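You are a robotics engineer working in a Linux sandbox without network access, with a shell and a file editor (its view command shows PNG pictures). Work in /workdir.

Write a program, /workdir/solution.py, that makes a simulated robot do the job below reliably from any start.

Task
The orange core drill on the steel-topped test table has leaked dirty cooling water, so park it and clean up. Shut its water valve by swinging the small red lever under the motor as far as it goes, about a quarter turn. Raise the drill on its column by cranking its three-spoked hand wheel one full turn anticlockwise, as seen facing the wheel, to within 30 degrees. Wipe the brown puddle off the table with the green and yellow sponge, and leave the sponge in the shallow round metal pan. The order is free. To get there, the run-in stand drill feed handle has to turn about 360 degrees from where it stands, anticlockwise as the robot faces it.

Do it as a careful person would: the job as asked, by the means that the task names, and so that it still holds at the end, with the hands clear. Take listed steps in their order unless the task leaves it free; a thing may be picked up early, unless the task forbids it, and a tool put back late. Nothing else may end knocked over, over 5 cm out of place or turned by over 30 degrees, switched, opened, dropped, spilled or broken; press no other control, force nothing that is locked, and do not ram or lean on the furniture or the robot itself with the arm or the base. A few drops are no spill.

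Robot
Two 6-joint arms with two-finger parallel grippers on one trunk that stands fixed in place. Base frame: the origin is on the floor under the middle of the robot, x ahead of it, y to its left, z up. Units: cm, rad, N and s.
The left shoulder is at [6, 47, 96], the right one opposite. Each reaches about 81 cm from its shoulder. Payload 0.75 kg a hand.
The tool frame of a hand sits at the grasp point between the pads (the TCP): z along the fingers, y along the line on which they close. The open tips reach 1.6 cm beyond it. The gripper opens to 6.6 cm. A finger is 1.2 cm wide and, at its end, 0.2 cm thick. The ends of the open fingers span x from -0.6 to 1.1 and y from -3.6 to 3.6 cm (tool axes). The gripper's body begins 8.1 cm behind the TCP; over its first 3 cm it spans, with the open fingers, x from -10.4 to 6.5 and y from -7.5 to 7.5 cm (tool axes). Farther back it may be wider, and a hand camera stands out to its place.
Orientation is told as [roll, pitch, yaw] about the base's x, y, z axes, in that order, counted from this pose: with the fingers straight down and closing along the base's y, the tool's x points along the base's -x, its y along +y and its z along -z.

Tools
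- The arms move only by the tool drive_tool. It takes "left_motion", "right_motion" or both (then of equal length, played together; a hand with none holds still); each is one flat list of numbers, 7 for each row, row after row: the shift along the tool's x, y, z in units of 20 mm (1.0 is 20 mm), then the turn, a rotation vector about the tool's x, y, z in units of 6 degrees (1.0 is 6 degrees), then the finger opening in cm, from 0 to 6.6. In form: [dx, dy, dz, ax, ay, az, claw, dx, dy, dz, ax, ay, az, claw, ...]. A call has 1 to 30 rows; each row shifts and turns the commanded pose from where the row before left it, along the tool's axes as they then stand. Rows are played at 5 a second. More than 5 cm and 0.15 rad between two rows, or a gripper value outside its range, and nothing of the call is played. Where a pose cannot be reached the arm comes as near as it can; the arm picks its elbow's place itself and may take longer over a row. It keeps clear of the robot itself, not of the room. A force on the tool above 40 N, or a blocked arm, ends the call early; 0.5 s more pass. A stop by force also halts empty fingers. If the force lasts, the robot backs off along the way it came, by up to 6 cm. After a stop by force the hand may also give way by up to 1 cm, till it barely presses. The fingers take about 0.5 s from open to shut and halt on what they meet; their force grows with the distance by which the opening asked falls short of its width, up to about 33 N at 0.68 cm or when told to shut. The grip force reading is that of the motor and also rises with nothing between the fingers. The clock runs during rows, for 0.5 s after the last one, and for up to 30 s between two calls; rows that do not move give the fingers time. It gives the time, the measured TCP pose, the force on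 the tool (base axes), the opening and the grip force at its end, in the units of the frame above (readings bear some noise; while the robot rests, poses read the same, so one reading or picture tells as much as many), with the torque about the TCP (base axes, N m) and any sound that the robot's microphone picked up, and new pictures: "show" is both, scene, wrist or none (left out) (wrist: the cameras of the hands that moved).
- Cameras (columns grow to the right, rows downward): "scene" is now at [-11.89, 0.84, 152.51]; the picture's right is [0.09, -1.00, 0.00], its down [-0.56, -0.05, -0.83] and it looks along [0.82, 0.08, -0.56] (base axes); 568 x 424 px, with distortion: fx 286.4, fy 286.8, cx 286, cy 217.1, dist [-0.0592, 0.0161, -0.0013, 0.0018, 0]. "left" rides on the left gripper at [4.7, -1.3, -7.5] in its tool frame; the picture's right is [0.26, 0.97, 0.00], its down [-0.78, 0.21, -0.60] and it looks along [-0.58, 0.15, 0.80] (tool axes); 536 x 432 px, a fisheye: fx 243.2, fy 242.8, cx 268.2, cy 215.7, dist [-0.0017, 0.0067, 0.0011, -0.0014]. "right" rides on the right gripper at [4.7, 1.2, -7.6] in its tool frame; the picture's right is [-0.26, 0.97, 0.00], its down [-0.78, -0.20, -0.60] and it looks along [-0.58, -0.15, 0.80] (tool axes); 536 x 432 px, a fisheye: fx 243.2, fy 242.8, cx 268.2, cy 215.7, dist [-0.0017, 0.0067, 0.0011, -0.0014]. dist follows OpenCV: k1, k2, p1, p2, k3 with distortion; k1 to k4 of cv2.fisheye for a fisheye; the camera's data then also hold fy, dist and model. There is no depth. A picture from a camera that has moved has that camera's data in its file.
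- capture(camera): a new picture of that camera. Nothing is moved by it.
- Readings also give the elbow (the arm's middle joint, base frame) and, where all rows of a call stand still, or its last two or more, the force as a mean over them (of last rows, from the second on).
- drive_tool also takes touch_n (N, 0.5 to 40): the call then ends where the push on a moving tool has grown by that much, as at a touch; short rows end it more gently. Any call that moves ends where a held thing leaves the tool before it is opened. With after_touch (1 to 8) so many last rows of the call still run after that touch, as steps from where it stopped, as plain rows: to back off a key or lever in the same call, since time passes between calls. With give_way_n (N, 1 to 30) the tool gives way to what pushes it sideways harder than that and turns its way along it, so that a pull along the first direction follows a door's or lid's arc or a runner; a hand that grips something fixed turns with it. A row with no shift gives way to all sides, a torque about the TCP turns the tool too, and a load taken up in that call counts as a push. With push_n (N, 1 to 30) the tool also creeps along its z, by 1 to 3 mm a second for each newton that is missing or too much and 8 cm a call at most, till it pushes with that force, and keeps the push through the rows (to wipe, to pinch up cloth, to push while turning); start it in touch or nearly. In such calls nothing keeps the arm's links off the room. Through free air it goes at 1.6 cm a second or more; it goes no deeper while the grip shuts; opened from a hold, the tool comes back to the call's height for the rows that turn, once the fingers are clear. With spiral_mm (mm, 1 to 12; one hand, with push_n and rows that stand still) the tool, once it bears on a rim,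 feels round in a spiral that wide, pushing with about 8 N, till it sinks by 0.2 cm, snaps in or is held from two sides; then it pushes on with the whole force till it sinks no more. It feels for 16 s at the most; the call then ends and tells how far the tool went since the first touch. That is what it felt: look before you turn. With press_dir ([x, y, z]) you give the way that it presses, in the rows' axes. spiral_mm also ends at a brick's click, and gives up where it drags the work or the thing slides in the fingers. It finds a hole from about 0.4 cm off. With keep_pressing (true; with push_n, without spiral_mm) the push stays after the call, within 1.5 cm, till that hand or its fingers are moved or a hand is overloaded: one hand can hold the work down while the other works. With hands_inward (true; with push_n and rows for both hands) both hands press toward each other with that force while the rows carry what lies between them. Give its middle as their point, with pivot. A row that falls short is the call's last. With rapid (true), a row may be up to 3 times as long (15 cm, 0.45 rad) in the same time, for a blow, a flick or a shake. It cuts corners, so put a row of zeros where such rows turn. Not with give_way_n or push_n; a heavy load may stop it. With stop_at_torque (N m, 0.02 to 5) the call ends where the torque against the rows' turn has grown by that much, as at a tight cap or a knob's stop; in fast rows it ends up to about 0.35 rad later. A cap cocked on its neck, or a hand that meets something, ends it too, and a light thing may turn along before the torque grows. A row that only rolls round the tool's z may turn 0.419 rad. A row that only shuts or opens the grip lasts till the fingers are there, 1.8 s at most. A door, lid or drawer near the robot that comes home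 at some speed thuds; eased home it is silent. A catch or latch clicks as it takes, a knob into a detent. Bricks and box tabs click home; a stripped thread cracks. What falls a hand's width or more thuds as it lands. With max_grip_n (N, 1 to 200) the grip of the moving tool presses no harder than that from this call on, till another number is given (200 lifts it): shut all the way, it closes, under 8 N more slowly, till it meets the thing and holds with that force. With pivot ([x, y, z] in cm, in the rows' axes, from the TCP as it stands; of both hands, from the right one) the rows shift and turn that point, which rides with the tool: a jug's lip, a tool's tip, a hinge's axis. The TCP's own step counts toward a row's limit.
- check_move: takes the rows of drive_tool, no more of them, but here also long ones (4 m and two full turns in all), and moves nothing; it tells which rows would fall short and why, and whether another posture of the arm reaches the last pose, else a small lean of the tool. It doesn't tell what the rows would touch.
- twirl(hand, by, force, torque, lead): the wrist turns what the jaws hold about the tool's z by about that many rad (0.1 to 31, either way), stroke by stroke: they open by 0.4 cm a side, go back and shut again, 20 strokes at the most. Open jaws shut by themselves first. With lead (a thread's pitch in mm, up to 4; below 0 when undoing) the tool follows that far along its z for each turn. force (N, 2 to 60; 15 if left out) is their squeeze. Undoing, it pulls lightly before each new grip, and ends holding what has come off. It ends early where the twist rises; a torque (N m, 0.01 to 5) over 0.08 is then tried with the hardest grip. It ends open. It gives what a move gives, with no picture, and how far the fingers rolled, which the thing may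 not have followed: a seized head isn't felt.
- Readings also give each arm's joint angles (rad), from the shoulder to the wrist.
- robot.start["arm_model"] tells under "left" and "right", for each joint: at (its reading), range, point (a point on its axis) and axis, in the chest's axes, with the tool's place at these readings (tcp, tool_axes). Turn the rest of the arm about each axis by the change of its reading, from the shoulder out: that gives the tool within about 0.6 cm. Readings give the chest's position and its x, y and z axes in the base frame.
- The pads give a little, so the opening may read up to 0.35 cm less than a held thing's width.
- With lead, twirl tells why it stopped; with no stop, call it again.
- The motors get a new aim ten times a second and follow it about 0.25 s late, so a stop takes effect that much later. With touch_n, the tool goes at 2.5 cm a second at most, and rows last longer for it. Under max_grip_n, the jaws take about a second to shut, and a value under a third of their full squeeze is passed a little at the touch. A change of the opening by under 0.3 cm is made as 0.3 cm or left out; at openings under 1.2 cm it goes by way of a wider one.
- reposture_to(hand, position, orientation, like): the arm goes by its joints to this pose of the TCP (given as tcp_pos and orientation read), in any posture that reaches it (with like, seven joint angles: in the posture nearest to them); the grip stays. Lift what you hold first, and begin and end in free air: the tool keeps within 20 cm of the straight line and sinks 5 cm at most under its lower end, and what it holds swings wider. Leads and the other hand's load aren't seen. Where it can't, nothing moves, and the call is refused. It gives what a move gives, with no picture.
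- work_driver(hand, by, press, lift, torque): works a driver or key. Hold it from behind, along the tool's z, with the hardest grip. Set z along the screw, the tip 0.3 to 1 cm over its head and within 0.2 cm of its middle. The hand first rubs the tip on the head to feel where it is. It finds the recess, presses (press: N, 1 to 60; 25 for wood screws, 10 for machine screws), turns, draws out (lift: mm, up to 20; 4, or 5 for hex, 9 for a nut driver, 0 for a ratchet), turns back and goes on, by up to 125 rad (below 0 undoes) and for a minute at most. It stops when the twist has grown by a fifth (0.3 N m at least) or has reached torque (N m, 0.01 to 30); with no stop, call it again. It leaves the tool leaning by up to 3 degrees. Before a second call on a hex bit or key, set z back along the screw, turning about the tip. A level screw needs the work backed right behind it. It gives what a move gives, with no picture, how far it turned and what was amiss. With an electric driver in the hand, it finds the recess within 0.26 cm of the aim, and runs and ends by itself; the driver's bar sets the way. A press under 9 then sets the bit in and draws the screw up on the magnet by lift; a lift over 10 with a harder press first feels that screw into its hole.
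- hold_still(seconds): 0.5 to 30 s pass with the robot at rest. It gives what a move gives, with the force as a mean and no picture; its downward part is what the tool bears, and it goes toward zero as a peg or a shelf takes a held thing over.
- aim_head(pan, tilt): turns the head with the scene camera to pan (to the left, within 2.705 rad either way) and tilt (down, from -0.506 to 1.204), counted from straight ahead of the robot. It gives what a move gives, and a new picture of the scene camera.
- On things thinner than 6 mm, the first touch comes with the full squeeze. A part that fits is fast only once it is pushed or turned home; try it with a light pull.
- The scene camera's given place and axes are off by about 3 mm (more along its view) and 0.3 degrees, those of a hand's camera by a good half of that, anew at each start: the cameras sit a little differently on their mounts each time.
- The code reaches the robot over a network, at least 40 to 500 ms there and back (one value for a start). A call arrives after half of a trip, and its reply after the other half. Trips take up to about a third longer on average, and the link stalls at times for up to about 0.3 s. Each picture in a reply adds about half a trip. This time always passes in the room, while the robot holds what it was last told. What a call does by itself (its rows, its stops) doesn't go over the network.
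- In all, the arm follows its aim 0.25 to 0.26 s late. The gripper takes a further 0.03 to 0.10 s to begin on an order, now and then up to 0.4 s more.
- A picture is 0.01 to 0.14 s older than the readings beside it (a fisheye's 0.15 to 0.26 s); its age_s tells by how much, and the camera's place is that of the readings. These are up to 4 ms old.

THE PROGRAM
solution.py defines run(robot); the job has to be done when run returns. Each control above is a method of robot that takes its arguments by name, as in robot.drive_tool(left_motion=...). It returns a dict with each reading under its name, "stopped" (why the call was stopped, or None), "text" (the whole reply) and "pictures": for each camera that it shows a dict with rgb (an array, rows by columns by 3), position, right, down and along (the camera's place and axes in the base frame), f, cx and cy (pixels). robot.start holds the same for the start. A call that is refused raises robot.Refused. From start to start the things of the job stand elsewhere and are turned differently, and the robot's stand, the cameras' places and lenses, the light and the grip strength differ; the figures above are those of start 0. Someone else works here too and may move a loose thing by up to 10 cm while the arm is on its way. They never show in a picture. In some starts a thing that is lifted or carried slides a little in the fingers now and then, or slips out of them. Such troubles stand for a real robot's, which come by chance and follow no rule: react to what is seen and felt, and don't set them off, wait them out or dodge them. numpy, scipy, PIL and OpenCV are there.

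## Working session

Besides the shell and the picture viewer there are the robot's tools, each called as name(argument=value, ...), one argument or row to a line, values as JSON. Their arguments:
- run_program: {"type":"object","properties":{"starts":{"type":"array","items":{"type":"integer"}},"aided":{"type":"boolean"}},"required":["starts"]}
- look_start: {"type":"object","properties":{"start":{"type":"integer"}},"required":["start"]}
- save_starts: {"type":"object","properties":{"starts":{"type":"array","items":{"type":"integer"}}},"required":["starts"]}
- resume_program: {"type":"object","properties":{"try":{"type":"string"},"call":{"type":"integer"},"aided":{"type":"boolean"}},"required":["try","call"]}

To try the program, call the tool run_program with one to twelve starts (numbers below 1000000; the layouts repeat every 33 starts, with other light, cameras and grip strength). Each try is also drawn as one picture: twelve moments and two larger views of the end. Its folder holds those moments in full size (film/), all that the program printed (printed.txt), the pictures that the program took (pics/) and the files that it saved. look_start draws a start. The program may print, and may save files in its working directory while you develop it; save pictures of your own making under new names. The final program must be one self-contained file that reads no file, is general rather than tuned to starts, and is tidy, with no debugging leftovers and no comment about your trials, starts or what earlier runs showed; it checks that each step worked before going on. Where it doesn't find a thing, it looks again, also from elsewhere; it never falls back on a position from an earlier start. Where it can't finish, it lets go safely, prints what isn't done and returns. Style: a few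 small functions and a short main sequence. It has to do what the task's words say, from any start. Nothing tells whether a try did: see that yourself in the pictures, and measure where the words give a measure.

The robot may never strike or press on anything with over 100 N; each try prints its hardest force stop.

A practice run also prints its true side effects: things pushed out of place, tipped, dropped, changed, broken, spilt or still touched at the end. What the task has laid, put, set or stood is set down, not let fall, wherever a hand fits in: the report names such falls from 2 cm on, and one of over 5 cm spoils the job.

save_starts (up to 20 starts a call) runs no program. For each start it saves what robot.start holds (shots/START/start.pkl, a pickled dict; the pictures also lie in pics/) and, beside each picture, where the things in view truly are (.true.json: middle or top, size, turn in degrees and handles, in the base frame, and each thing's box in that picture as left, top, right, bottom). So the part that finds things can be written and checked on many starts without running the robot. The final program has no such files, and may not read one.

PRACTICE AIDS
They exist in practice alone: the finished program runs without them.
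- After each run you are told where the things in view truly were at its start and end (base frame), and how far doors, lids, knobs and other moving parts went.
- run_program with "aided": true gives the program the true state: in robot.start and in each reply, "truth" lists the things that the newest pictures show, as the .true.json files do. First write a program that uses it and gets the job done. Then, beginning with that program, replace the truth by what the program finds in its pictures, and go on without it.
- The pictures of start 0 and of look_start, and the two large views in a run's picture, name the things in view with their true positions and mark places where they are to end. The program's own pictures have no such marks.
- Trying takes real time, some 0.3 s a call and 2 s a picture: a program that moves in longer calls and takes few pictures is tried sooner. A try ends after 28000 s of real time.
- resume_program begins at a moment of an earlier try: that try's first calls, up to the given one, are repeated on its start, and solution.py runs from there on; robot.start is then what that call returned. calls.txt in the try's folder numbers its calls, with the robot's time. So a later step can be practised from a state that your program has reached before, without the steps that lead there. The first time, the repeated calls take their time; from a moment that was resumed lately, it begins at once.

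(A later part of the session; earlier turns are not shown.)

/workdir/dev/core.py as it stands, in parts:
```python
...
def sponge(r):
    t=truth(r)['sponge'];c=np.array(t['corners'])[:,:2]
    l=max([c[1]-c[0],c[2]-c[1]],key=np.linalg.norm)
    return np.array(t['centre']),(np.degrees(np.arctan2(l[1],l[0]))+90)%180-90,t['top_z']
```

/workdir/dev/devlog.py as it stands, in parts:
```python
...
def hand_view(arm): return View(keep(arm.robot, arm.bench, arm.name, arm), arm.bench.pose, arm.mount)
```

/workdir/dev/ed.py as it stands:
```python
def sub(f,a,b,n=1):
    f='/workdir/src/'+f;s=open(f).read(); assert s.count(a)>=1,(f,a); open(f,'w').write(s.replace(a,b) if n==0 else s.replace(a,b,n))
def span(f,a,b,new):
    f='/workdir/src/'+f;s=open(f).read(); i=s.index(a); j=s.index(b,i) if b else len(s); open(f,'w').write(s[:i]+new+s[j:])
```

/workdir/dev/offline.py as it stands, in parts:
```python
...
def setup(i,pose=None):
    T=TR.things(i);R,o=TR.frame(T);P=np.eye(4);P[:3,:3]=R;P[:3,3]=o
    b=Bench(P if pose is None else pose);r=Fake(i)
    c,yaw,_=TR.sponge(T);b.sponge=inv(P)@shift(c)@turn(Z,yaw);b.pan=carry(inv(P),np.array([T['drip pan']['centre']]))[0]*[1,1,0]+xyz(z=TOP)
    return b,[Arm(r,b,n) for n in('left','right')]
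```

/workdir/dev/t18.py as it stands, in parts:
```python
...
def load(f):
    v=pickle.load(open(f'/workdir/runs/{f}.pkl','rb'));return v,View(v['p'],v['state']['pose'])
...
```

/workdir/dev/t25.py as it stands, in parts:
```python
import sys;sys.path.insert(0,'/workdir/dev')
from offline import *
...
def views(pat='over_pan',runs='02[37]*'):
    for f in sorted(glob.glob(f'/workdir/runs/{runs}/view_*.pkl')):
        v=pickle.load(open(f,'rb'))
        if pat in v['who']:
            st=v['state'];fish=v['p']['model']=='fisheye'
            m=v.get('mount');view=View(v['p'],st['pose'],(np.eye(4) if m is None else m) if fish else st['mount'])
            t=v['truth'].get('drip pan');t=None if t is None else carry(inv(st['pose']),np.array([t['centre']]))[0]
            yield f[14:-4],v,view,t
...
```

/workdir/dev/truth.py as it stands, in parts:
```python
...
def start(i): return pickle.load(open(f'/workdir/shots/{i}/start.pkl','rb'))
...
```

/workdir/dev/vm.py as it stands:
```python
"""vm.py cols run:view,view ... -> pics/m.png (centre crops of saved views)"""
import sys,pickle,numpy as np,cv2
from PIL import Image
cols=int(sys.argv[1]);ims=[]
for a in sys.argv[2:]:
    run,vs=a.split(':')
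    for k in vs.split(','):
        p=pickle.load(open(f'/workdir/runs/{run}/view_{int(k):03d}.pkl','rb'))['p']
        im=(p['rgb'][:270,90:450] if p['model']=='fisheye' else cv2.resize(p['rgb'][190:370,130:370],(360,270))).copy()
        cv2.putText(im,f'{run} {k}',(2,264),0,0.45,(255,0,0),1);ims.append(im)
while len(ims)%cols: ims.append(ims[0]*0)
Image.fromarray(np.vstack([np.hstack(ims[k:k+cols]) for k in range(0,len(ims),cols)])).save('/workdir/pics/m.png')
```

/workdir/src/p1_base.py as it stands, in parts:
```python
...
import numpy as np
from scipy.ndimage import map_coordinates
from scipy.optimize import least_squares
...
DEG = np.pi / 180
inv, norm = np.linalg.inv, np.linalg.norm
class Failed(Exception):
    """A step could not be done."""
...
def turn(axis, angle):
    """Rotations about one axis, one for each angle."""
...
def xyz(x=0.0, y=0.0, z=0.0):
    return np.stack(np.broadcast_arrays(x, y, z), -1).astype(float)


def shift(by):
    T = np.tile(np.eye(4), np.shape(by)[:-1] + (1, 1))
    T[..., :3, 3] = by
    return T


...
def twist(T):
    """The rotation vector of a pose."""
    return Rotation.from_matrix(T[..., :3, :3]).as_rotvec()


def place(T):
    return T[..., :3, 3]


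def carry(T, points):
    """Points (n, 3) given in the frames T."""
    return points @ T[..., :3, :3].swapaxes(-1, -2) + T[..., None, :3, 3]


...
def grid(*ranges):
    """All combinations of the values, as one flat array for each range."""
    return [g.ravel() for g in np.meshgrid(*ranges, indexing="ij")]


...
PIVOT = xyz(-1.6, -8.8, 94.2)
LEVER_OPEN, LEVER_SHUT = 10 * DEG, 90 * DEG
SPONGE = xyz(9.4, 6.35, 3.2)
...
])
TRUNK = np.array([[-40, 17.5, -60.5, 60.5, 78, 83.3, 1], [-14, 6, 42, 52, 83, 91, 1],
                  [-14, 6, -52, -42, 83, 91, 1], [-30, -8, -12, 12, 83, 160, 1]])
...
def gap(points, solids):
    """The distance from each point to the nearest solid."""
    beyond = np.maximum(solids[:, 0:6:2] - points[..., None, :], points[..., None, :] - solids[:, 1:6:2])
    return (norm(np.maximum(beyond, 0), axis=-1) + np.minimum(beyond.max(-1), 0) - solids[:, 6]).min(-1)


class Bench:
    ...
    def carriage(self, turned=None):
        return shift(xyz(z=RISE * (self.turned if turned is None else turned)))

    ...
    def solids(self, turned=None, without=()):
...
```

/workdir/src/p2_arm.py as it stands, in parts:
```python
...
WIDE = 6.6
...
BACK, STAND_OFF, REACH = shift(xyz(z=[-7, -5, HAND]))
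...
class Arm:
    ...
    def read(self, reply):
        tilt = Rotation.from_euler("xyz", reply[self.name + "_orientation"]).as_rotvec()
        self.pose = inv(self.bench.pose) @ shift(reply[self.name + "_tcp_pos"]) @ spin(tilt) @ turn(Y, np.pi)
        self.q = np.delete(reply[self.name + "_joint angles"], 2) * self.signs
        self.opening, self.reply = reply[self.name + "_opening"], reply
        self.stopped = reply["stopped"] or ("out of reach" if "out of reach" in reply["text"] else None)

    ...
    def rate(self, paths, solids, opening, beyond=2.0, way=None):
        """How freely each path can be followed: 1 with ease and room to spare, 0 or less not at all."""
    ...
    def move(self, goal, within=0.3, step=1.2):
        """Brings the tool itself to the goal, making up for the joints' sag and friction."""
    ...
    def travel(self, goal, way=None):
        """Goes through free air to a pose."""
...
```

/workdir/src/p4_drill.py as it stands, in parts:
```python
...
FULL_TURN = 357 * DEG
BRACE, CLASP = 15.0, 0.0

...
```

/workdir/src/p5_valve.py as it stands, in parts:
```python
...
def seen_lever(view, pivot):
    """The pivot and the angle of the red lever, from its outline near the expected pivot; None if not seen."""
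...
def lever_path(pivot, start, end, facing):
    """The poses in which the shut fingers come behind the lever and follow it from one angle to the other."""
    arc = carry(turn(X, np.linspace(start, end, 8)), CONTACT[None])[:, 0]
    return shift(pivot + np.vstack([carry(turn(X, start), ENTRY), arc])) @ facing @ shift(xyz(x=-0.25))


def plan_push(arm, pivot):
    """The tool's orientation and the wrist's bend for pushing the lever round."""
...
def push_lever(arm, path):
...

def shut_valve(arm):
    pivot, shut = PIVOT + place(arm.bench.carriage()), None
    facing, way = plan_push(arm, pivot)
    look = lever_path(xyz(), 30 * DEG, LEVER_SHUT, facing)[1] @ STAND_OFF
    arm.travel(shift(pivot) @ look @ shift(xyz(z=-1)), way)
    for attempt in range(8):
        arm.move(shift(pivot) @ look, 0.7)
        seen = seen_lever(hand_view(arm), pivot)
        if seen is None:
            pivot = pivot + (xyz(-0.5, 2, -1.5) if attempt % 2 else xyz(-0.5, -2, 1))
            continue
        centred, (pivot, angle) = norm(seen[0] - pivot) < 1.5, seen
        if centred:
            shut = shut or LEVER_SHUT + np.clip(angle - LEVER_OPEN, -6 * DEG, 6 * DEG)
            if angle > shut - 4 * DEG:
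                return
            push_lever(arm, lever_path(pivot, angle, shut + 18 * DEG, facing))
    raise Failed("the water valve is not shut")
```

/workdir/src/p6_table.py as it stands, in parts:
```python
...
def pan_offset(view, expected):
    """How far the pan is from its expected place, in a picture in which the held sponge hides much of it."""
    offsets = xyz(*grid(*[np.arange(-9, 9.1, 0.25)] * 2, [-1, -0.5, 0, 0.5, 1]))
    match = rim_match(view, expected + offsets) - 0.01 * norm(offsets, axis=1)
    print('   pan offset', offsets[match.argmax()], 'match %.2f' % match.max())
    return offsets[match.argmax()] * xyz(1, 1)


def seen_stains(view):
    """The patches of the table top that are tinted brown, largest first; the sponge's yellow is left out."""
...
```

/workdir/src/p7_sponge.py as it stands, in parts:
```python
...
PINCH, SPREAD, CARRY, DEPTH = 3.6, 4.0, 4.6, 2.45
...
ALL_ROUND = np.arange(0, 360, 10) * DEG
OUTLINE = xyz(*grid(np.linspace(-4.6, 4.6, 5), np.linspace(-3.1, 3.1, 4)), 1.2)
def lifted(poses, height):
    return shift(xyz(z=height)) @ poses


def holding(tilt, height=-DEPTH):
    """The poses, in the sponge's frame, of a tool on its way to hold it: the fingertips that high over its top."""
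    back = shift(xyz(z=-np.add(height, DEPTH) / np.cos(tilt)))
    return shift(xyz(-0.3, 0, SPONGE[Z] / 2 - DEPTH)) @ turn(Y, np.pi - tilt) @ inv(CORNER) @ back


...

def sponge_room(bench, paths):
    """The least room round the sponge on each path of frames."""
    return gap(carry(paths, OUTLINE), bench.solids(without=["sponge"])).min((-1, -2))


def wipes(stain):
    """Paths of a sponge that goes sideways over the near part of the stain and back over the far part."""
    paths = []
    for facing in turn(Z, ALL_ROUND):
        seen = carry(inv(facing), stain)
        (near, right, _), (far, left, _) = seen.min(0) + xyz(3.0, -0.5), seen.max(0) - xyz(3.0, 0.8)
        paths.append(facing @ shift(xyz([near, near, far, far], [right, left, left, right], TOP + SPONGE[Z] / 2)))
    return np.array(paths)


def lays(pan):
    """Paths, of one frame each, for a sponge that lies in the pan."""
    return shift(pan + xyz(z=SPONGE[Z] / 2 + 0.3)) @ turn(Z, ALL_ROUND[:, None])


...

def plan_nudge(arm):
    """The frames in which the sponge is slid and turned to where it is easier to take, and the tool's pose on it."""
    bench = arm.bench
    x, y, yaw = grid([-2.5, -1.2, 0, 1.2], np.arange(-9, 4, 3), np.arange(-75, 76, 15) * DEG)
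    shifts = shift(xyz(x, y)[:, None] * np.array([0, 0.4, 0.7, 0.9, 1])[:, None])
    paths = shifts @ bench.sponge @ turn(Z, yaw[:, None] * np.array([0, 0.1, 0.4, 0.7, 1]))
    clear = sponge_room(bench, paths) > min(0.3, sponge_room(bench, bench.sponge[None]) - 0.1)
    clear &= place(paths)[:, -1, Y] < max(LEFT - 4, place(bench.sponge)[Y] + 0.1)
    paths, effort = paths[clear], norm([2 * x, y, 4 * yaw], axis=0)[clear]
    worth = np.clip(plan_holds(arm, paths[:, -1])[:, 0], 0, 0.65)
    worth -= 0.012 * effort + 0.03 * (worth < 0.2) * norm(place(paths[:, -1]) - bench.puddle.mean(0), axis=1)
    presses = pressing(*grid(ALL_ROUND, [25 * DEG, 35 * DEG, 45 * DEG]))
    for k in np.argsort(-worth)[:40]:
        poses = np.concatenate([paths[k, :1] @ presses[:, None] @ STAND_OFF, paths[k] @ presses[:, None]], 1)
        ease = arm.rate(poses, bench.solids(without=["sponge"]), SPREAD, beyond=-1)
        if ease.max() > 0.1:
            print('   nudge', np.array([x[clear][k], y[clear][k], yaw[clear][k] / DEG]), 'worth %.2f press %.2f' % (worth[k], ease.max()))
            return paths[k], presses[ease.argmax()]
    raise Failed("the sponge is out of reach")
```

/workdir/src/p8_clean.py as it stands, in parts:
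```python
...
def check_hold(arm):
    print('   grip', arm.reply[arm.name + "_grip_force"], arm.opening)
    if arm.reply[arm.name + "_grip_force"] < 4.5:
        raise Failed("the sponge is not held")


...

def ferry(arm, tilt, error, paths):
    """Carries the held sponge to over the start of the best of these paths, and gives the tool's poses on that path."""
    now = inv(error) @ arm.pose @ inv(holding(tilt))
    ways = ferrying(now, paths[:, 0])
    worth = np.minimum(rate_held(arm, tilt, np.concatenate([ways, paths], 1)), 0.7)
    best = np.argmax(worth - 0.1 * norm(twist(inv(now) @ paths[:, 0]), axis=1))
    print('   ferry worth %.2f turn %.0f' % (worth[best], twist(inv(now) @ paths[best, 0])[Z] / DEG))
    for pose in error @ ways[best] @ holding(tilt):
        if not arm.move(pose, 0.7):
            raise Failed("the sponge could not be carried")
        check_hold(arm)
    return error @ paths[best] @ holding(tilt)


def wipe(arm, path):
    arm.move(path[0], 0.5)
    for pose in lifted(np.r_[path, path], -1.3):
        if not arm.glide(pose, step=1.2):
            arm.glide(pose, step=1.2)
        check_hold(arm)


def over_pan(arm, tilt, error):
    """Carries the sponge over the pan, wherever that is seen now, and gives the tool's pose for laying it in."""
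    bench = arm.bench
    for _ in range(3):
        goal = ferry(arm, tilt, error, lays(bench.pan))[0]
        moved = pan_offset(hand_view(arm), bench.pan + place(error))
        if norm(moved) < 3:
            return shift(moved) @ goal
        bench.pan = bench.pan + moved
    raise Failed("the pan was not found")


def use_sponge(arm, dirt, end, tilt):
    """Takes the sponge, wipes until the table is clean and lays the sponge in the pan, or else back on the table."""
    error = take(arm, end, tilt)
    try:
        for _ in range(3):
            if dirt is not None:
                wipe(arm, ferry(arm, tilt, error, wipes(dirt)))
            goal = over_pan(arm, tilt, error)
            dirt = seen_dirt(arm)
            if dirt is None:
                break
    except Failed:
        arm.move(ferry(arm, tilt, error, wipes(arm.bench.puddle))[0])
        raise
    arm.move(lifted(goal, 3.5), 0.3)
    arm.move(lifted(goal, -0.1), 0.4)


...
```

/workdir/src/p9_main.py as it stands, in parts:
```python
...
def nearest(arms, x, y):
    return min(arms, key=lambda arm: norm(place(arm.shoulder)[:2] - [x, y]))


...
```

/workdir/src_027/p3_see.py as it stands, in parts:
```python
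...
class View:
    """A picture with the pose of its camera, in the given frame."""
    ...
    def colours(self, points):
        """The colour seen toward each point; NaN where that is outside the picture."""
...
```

View /workdir/pics/m.png

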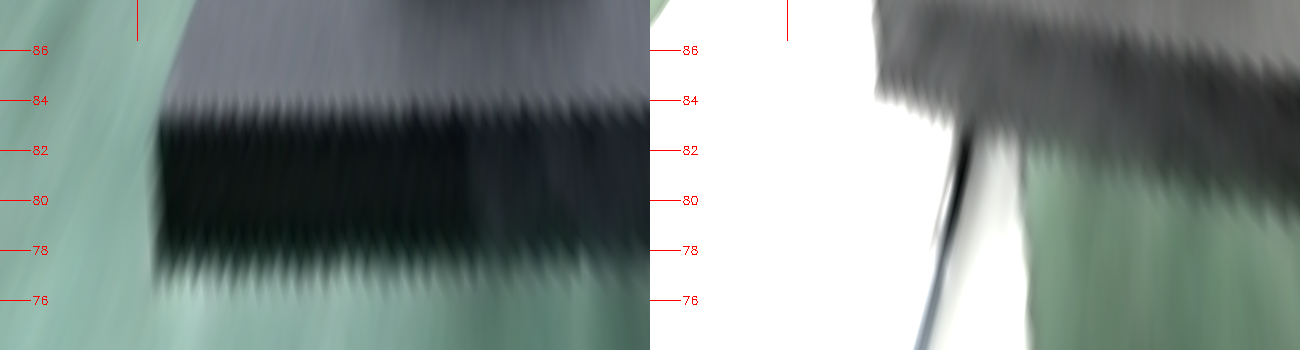

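```bash
cd /workdir; python3 - <<'EOF'
import sys;sys.path.insert(0,'/workdir/dev')
from ed import *
sub('p1_base.py','import map_coordinates','import map_coordinates, maximum_filter1d')
sub('p1_base.py','[-40, 17.5, -60.5, 60.5, 78, 83.3, 1]','[-40, 17.5, -60.5, 60.5, 77.3, 83.3, 1]')
span('p7_sponge.py','def sponge_room','def wipes','''def sponge_room(bench, paths):
    """The least room round the sponge on each path of frames."""
    points = carry(paths, OUTLINE)
    room = np.minimum(gap(points, bench.solids(without=["sponge"])), gap(carry(bench.pose, points), TRUNK) + 1)
    return room.min((-1, -2))


''')
span('p7_sponge.py','def lays','def plan_nudge','''def lays(bench):
    """Paths, of one frame each, of a sponge that lies in the pan: in its middle, unless the trunk overhangs that."""
    offsets = xyz(*grid([-1.1, 0, 1.1], [-1.1, 0, 1.1]))
    room = np.minimum(gap(carry(bench.pose, bench.pan + offsets + xyz(z=6)), TRUNK), 4.5)
    spot = bench.pan + offsets[np.argmax(room - 0.1 * norm(offsets, axis=1))]
    return shift(spot + xyz(z=SPONGE[Z] / 2 + 0.3)) @ turn(Z, ALL_ROUND[:, None])


def ferrying(start, goals, bow):
    """The frames of a sponge on a bowed way to over each goal, just high enough to pass the pan's rim."""
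    share = np.linspace(1, 0, 5)[:, None]
    back, yaw = (place(start) - place(goals))[:, None] * xyz(1, 1), twist(inv(goals) @ start)[:, Z, None]
    by = back * share + np.cross([0, 0, bow], back) * np.sin(np.pi * share)
    return lifted(shift(by) @ goals[:, None] @ turn(Z, yaw * share.T), CARRY)


def rate_held(arm, tilt, paths):
    """How freely the held sponge can follow each path."""
    ease = arm.rate(paths @ holding(tilt), arm.bench.solids(without=["sponge"]), PINCH, beyond=-2)
    return ease + 0.05 * np.minimum(sponge_room(arm.bench, paths), 0)


def rate_onward(arm, tilt, paths, later=1.0):
    """For each heading of the held sponge: the worth of the best of these paths that it is readily turned to."""
    return maximum_filter1d(np.minimum(rate_held(arm, tilt, paths), later), 13, mode="wrap")


def plan_ferry(arm, tilt, start, paths):
    """The way there and the frames of the best of these paths, from which the pan can still be reached."""
    enough, plans = np.minimum(3 * rate_onward(arm, tilt, lays(arm.bench)), 0.7), []
    for bow in (0, -0.35, 0.35):
        ways = ferrying(start, paths[:, 0], bow)
        worth = np.minimum(rate_held(arm, tilt, np.concatenate([ways, paths], 1)), enough)
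        worth -= 0.1 * norm(twist(inv(start) @ paths[:, 0]), axis=1) + 0.15 * abs(bow)
        plans += zip(worth, ways, paths)
    best = max(range(len(plans)), key=lambda k: plans[k][0]); print('   ferry worth %.2f turn %.0f bow %d room %.1f' % (plans[best][0], twist(inv(start) @ plans[best][2][0])[Z] / DEG, best // 36, sponge_room(arm.bench, plans[best][1])))
    return max(plans, key=lambda plan: plan[0])[1:]


def plan_holds(arm, sponges):
    """For each frame of the sponge: the worth, the end and the tilt of the best way to take it."""
    bench, plans = arm.bench, []
    onward = shift((bench.puddle.mean(0) - place(sponges))[:, None] * xyz(1, 1) * xyz(*[[0, 0, 0.2, 0.4]] * 3))
    free = (sponge_room(bench, lifted(onward @ sponges[:, None], [2, CARRY, CARRY, CARRY])) + 0.5) / 2
    for tilt in np.arange(15, 36, 5) * DEG:
        rest = rate_onward(arm, tilt, wipes(bench.puddle), rate_onward(arm, tilt, lays(bench)))
        for end in (0, np.pi):
            paths = sponges[:, None] @ turn(Z, end) @ holding(tilt, [6, 2, -DEPTH])
            pick = np.minimum(arm.rate(paths, bench.solids(without=["sponge"]), WIDE, beyond=-2), free)
            later = np.interp(twist(sponges)[:, Z] + end, ALL_ROUND, rest, period=2 * np.pi)
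            worth = 0.8 * np.minimum(pick, 3 * later) + 0.2 * np.minimum(pick, later)
            plans.append(np.broadcast_arrays(worth, end, tilt))
    plans = np.array(plans)
    return plans[plans[:, 0].argmax(0), :, np.arange(len(sponges))]


''')
span('p8_clean.py','def ferry','def wipe','''def ferry(arm, tilt, error, paths):
    """Carries the held sponge to over the start of the best of these paths, and gives the tool's poses on that path."""
    way, path = plan_ferry(arm, tilt, inv(error) @ arm.pose @ inv(holding(tilt)), paths)
    for pose in error @ way @ holding(tilt):
        if not arm.move(pose, 0.7):
            raise Failed("the sponge could not be carried")
        check_hold(arm)
    return error @ path @ holding(tilt)


''')
span('p8_clean.py','def over_pan','def use_sponge','''def over_pan(arm, tilt, error):
    """Carries the sponge over the pan, wherever that is seen now, and gives the tool's pose for laying it in."""
    bench = arm.bench
    for _ in range(4):
        goal = ferry(arm, tilt, error, lays(bench))[0]
        moved = pan_offset(hand_view(arm), bench.pan + place(error))
        if norm(moved) < 1.2:
            return shift(moved) @ goal
        bench.pan = bench.pan + moved
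    raise Failed("the pan was not found")


''')
span('p5_valve.py','def shut_valve',None,'''def shut_valve(arm):
    """Pushes the lever round till it is seen at the end of its swing, or near it and going no farther."""
    pivot, angles = PIVOT + place(arm.bench.carriage()), []
    facing, way = plan_push(arm, pivot)
    look = lever_path(xyz(), 30 * DEG, LEVER_SHUT, facing)[1] @ STAND_OFF
    arm.travel(shift(pivot) @ look @ shift(xyz(z=-1)), way)
    for attempt in range(8):
        arm.move(shift(pivot) @ look, 0.7)
        seen = seen_lever(hand_view(arm), pivot)
        if seen is None:
            pivot = pivot + (xyz(-0.5, 2, -1.5) if attempt % 2 else xyz(-0.5, -2, 1))
            continue
        centred, (pivot, angle) = norm(seen[0] - pivot) < 1.5, seen
        if centred:
            angles.append(angle)
            shut = LEVER_SHUT + np.clip(angles[0] - LEVER_OPEN, -6 * DEG, 6 * DEG)
            stuck = len(angles) > 1 and angle < angles[-2] + 1.5 * DEG
            if angle > shut - (8 if stuck else 2) * DEG:
                return
            push_lever(arm, lever_path(pivot, angle, shut + 30 * DEG, facing))
    raise Failed("the water valve is not shut")
''')
sub('p4_drill.py','BRACE, CLASP = 15.0, 0.0','BRACE, CLASP = 15.0, 1.6')
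EOF
cat > dev/t15.py <<'EOF'
exec(open('/workdir/dev/offline.py').read())
np.set_printoptions(precision=2)
B=pickle.load(open('/workdir/dev/benches.pkl','rb'))
import builtins
def print(*a,**k): builtins.print(*[str(x).strip() for x in a],end=' | ')
for i in map(int,sys.argv[1:]):
    b,arms=setup(i);arm=nearest(arms,-15,50)
    v=View(TR.start(i)['pictures']['scene'],*B[i]);b.puddle=seen_stains(v)[0]
    t=time.time();print(i)
    for n in range(4):
        w,end,tilt=plan_holds(arm,b.sponge[None])[0]
        print('tilt %.0f w %.2f'%(tilt/DEG,w))
        if w>0.35-.08*n:
            now=b.sponge@turn(Z,end)
            for paths in (wipes(b.puddle),lays(b)): now=plan_ferry(arm,tilt,now,paths)[1][-1]
            break
        try: b.sponge=plan_nudge(arm)[0][-1]
        except Failed as e: print(e);break
    builtins.print('%.0fs'%(time.time()-t))
EOF
(python3 dev/t15.py $(seq 0 16) > /tmp/a.txt &  python3 dev/t15.py $(seq 17 32) > /tmp/b.txt; wait); cat /tmp/a.txt /tmp/b.txt | sed 's/ferry worth/F/g;s/worth //g' | cut -c1-250
cat > dev/t35.py <<'EOF'
import sys;sys.path.insert(0,'/workdir/dev')
from t25 import *
import offline
offline.print=lambda *a,**k:None
ims=[]
for name,v,view,t in views(runs=sys.argv[1]):
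    if v['p']['model']!='fisheye' or t is None: continue
    sp=carry(inv(v['state']['pose']),np.array([v['truth']['sponge']['centre']]))[0]
    if norm((sp-t)[:2])>7: continue
    held=place(v['pose']@inv(holding(np.arccos(-v['pose'][2,2]))));c=held-xyz(z=CARRY+1.9)
    o=pan_offset(view,c);tr=(t-sp)*xyz(1,1)
    print(name,'found',o[:2],'true',tr[:2],'miss %.1f'%norm(o-tr))
    P=xyz(*np.meshgrid(c[0]+np.arange(12,-12,-.075),c[1]+np.arange(12,-12,-.075),indexing='ij'),c[2]+3)
    im=np.uint8(np.nan_to_num(view.colours(P)))
    for x,col in((o,(255,0,0)),(tr,(0,128,255))): cv2.circle(im,(int(160-x[1]/.075),int(160-x[0]/.075)),int(7.4/.075),col,1)
    cv2.putText(im,name,(2,12),0,.45,(255,255,0));ims.append(im)
while len(ims)%5: ims.append(ims[0]*0)
Image.fromarray(np.vstack([np.hstack(ims[k:k+5]) for k in range(0,len(ims),5)])).save('/workdir/pics/m.png')
EOF
python3 dev/t35.py '02[378]*'
```

```text
0 | tilt 30 w 0.45 | F 0.45 turn -42 bow 0 room 2.3 | F 0.63 turn -40 bow 0 room 4.6 | 1s
1 | tilt 35 w 0.19 | nudge [ -1.2   0.  -45. ] 0.60 press 0.56 | tilt 30 w 0.65 | F 0.52 turn -22 bow 0 room 2.5 | F 0.63 turn -40 bow 0 room 4.6 | 1s
2 | tilt 25 w -0.72 | nudge [-2.5  3.  75. ] 0.38 press 0.10 | tilt 35 w 0.47 | F 0.34 turn 3 bow 0 room 1.3 | F 0.51 turn 40 bow 0 room 4.6 | 1s
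3 | tilt 15 w -0.72 | nudge [-1.2  0.  60. ] 0.57 press 0.51 | tilt 30 w 0.62 | F 0.55 turn -3 bow 0 room 2.1 | F 0.63 turn -40 bow 0 room 4.6 | 1s
4 | tilt 20 w -0.72 | nudge [-2.5  3.  60. ] 0.28 press 0.18 | tilt 35 w 0.37 | F 0.31 turn -4 bow 0 room 2.0 | F 0.63 turn -20 bow 0 room 4.6 | 1s
5 | tilt 35 w 0.31 | nudge [ -1.2   0.  -30. ] 0.61 press 0.67 | tilt 30 w 0.67 | F 0.50 turn -35 bow 0 room 3.3 | F 0.63 turn -40 bow 0 room 4.6 | 1s
6 | tilt 25 w 0.37 | F 0.45 turn -100 bow 0 room 4.4 | F 0.60 turn 50 bow 0 room 4.6 | 1s
7 | tilt 15 w -0.72 | nudge [-1.2  0.  45. ] 0.37 press 0.50 | tilt 30 w 0.42 | F 0.35 turn -11 bow 0 room 0.7 | F 0.67 turn -20 bow 0 room 4.6 | 1s
8 | tilt 35 w -0.45 | nudge [-1.2  0.  60. ] 0.58 press 0.48 | tilt 30 w 0.64 | F 0.52 turn -0 bow 0 room 3.3 | F 0.63 turn -40 bow 0 room 4.6 | 1s
9 | tilt 25 w -0.72 | nudge [-2.5  3.  45. ] 0.13 press 0.12 | tilt 30 w 0.20 | nudge [-1.2  0.   0. ] 0.21 press 0.55 | tilt 30 w 0.24 | F 0.23 turn 13 bow 0 room 1.7 | F 0.48 turn -20 bow 0 room 4.6 | 1s
10 | tilt 35 w 0.47 | F 0.34 turn 5 bow 0 room 1.7 | F 0.59 turn -20 bow 2 room 4.6 | 0s
11 | tilt 30 w 0.57 | F 0.49 turn -31 bow 0 room 2.1 | F 0.63 turn -40 bow 0 room 4.6 | 1s
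12 | tilt 25 w 0.71 | F 0.59 turn -14 bow 0 room 1.4 | F 0.63 turn -40 bow 0 room 4.6 | 1s
13 | tilt 35 w 0.70 | F 0.52 turn -12 bow 0 room 1.4 | F 0.70 turn -0 bow 0 room 4.6 | 1s
14 | tilt 25 w 0.15 | nudge [-2.5  0.  45. ] 0.58 press 0.48 | tilt 30 w 0.66 | F 0.48 turn -27 bow 0 room 2.6 | F 0.63 turn -40 bow 0 room 4.6 | 1s
15 | tilt 20 w -0.72 | nudge [-2.5  0.  75. ] 0.43 press 0.31 | tilt 30 w 0.52 | F 0.54 turn 1 bow 0 room 0.8 | F 0.63 turn -40 bow 0 room 4.6 | 1s
16 | tilt 35 w 0.18 | nudge [ -1.2   3.  -60. ] 0.58 press 0.47 | tilt 30 w 0.65 | F 0.55 turn -5 bow 0 room 2.6 | F 0.63 turn -40 bow 0 room 4.6 | 1s
17 | tilt 20 w -0.72 | nudge [ 0.  0. 75.] 0.59 press 0.56 | tilt 30 w 0.65 | F 0.54 turn -1 bow 0 room 2.5 | F 0.63 turn -40 bow 0 room 4.6 | 1s
18 | tilt 25 w 0.02 | nudge [ 0.  0. 45.] 0.60 press 0.73 | tilt 35 w 0.64 | F 0.41 turn -21 bow 0 room 2.6 | F 0.70 turn -0 bow 0 room 4.6 | 1s
19 | tilt 15 w -0.72 | nudge [ -1.2   0.  -60. ] 0.59 press 0.51 | tilt 30 w 0.66 | F 0.49 turn -7 bow 0 room 1.3 | F 0.65 turn 30 bow 0 room 4.6 | 2s
20 | tilt 35 w -0.32 | nudge [ -2.5   3.  -15. ] 0.25 press 0.24 | tilt 35 w 0.32 | F 0.20 turn -14 bow 0 room 2.2 | F 0.44 turn -20 bow 0 room 4.6 | 1s
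21 | tilt 15 w -0.72 | nudge [-2.5  0.  60. ] 0.49 press 0.41 | tilt 30 w 0.57 | F 0.50 turn -14 bow 0 room 1.2 | F 0.64 turn -30 bow 0 room 4.6 | 1s
22 | tilt 15 w -0.72 | nudge [-2.5  3.  60. ] 0.51 press 0.46 | tilt 30 w 0.60 | F 0.52 turn -6 bow 0 room 1.7 | F 0.63 turn -40 bow 0 room 4.6 | 1s
23 | tilt 30 w 0.16 | nudge [ 0.  0. 45.] 0.61 press 0.70 | tilt 30 w 0.65 | F 0.50 turn -15 bow 0 room 1.9 | F 0.68 turn -10 bow 0 room 4.6 | 2s
24 | tilt 20 w -0.72 | nudge [ -2.5   3.  -75. ] 0.53 press 0.35 | tilt 30 w 0.62 | F 0.54 turn -14 bow 0 room 1.9 | F 0.63 turn -40 bow 0 room 4.6 | 1s
25 | tilt 20 w -0.72 | nudge [-2.5  0.  75. ] 0.53 press 0.39 | tilt 30 w 0.61 | F 0.57 turn -2 bow 0 room 2.0 | F 0.63 turn -40 bow 0 room 4.7 | 1s
26 | tilt 35 w 0.37 | F 0.22 turn -30 bow 0 room 0.8 | F 0.60 turn 30 bow 0 room 4.6 | 0s
27 | tilt 30 w 0.54 | F 0.50 turn 22 bow 0 room 2.8 | F 0.63 turn -40 bow 0 room 4.6 | 1s
28 | tilt 30 w 0.36 | F 0.19 turn -32 bow 0 room 3.9 | F 0.32 turn 30 bow 2 room -0.8 | 1s
29 | tilt 25 w 0.60 | F 0.61 turn -9 bow 0 room 1.0 | F 0.65 turn -30 bow 0 room 4.6 | 1s
30 | tilt 35 w -0.30 | nudge [ -2.5   3.  -30. ] 0.26 press 0.24 | tilt 35 w 0.34 | F 0.24 turn -6 bow 0 room 2.0 | F 0.46 turn -20 bow 0 room 4.6 | 1s
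31 | tilt 30 w 0.65 | F 0.49 turn -25 bow 0 room 2.0 | F 0.63 turn -40 bow 0 room 4.6 | 1s
32 | tilt 35 w -0.44 | nudge [-1.2  0.  45. ] 0.60 press 0.76 | tilt 35 w 0.74 | F 0.50 turn -19 bow 0 room 1.6 | F 0.70 turn -0 bow 0 room 4.7 | 2s
023_start2/view_012 found [ 0.8 -0.5] true [0.7 0.8] miss 1.3
027_start13/view_008 found [0.2 0. ] true [-0.2 -0.7] miss 0.8
027_start20/view_013 found [ 0.8 -0.2] true [ 0.6 -0.1] miss 0.2
027_start20/view_016 found [ 0.5 -0.5] true [ 0.1 -0.2] miss 0.5
027_start20/view_024 found [0. 0.] true [-0.3 -0. ] miss 0.3
027_start20/view_039 found [ 0.  -0.2] true [-0.3 -0.1] miss 0.3
027_start20/view_056 found [-0.2 -0.8] true [-0.4 -0.8] miss 0.2
027_start28/view_043 found [-1.2  0.5] true [-1.7  1.3] miss 0.9
027_start5/view_019 found [-1.  -2.2] true [-0.7 -2.5] miss 0.4
027_start5/view_020 found [2. 2.] true [0.8 2.1] miss 1.2
027_start6/view_009 found [ 0.  -0.2] true [-0.5 -0.6] miss 0.6
027_start9/view_017 found [-0.2  0.5] true [-0.3  0.6] miss 0.1
027_start9/view_018 found [ 0.5 -1. ] true [-3.4  4.3] miss 6.6
027_start9/view_027 found [-1.  0.] true [-0.8 -0.5] miss 0.5
028_start13/view_020 found [0.5 0.2] true [ 0.1 -0.7] miss 1.0
028_start20/view_021 found [0.2 0.8] true [ 0.  -0.1] miss 0.9
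028_start5/view_022 found [-1.8 -4.8] true [-0.9 -2.6] miss 2.3
028_start5/view_023 found [0.5 1.8] true [0.6 2.2] miss 0.5
```

View /workdir/pics/m.png

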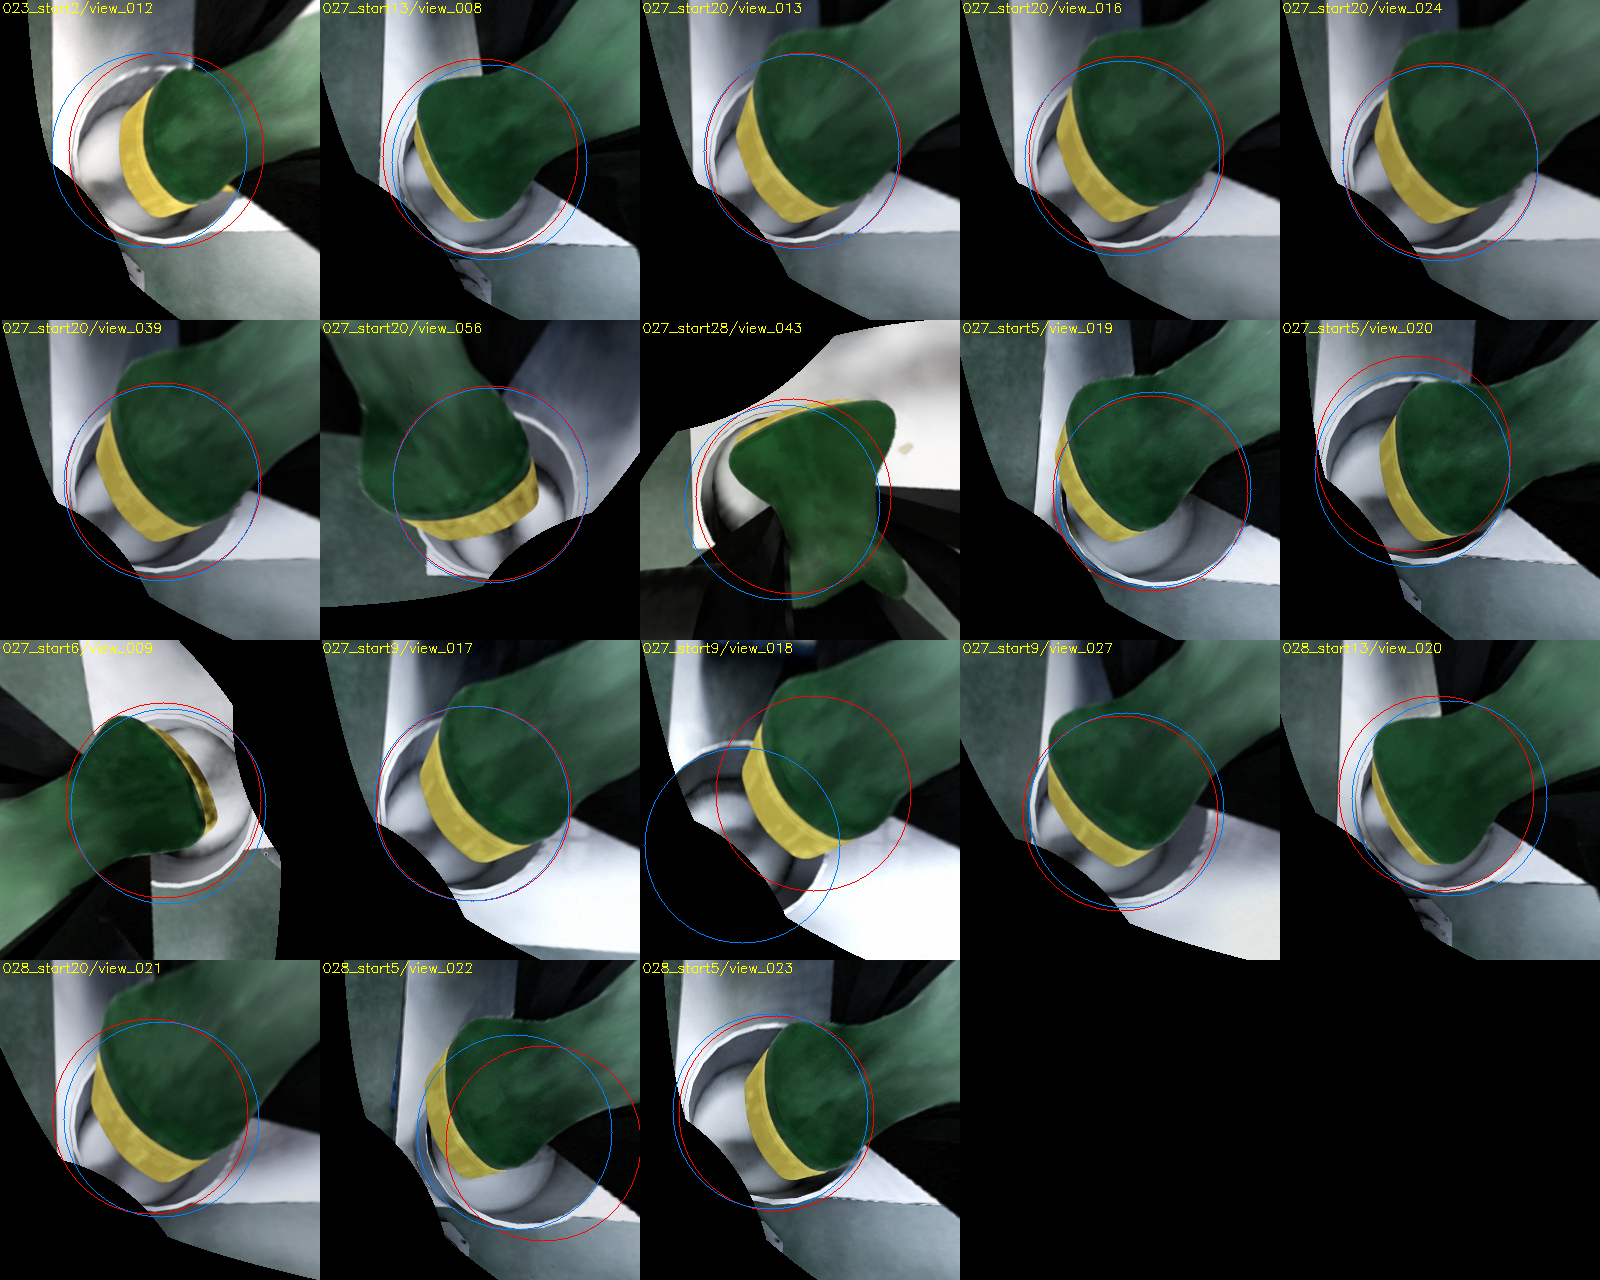

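```bash
cd /workdir; sed -n '62,80p' runs/027_start13/log.txt | cut -c1-160; grep -n "view .* left" runs/028_start28/log.txt | tail -8 | cut -c1-120;  python3 dev/vm.py 4 027_start13:10,12,15 028_start28:99,100,101,102,103 2>&1 | tail -1; ls runs/028_start28/view* | tail -1
```

```text
 52.4 l move<let_go<clean_ n6 [-22.9  54.4  79.6] lag [-0.   0.1  0.8] F [13 -5 -9] op 6.6 [-16  27 110 -27  31  66] sp [-22.3  54.6  76.2] -62 
 55.8 l travel<go_home<loo n13 [-40.4  70.9 115.2] lag [0.2 0.  0.6] F [ 1 -2 -9] op 6.6 [  0 -20  92  -1 108   1] sp [-22.4  54.8  75.4] -67 
      view 10 scene scene_view<lookouts<survey<clean_up sp [-22.4  54.8  75.4] -67
   sponge 9.76 x 6.96 scale 1.01 [-20.5  55.6  75.2] yaw -84
   pan [-22.5  53.2  72. ] match 0.57 rival 0.23
      view 11 scene scene_view<is_dirty<clean_up sp [-22.4  54.8  75.4] -67
   stains []
   hold 0.3938523190327381 [ 0. 15.]
 60.1 l travel<approach<ta n13 [-20.5  57.8  83.9] lag [-0.2 -0.  -0.9] F [3 0 6] op 6.6 [-11  27  97 -18  52  84] sp [-22.4  54.8  75.4] -67 
      view 12 left hand_view<approach<take<use_sponge<clean_up sp [-22.4  54.8  75.4] -67
   sponge 7.28 x 6.70 scale 0.93 [-23.1  54.7  75.2] yaw -67
   sponge 0.59 x 0.49 scale 13.01 [-23.7  51.   75.2] yaw -90
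   FAILED the sponge is no longer where it was
 63.8 l travel<go_home<loo n13 [-40.1  71.2 115.3] lag [-0.1 -0.2  0.5] F [ 0 -2 -8] op 6.6 [  1 -19  92  -1 108   2] sp [-22.4  54.8  75.4] -67 
      view 13 scene scene_view<lookouts<survey<clean_up sp [-22.4  54.8  75.4] -67
   sponge 9.75 x 6.99 scale 1.00 [-20.5  55.6  75.2] yaw -83
   pan [-22.5  53.2  72. ] match 0.57 rival 0.23
      view 14 scene scene_view<is_dirty<clean_up sp [-22.4  54.8  75.4] -67
   stains []
635:      view 88 left hand_view<lookouts<survey<clean_up<carry_out sp [-17.3  42.5  75.2] 42
641:      view 90 left hand_view<lookouts<survey<clean_up<carry_out sp [-17.3  42.5  75.2] 42
645:      view 92 left hand_view<lookouts<survey<clean_up<carry_out sp [-17.3  42.5  75.2] 42
650:      view 94 left hand_view<lookouts<survey<clean_up<carry_out sp [-17.3  42.5  75.2] 42
657:      view 96 left hand_view<lookouts<survey<clean_up<carry_out sp [-17.3  42.5  75.2] 42
664:      view 98 left hand_view<lookouts<survey<clean_up<carry_out sp [-17.3  42.5  75.2] 42
668:      view 100 left hand_view<lookouts<survey<clean_up<carry_out sp [-17.3  42.5  75.2] 42
672:      view 102 left hand_view<lookouts<survey<clean_up<carry_out sp [-17.3  42.5  75.2] 42
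FileNotFoundError: [Errno 2] No such file or directory: '/workdir/runs/028_start28/view_103.pkl'
runs/028_start28/view_102.pkl
```

```bash
cd /workdir; python3 dev/vm.py 4 027_start13:10,12 028_start28:87,88,90,92,94,96
```

```text
(no output)
```

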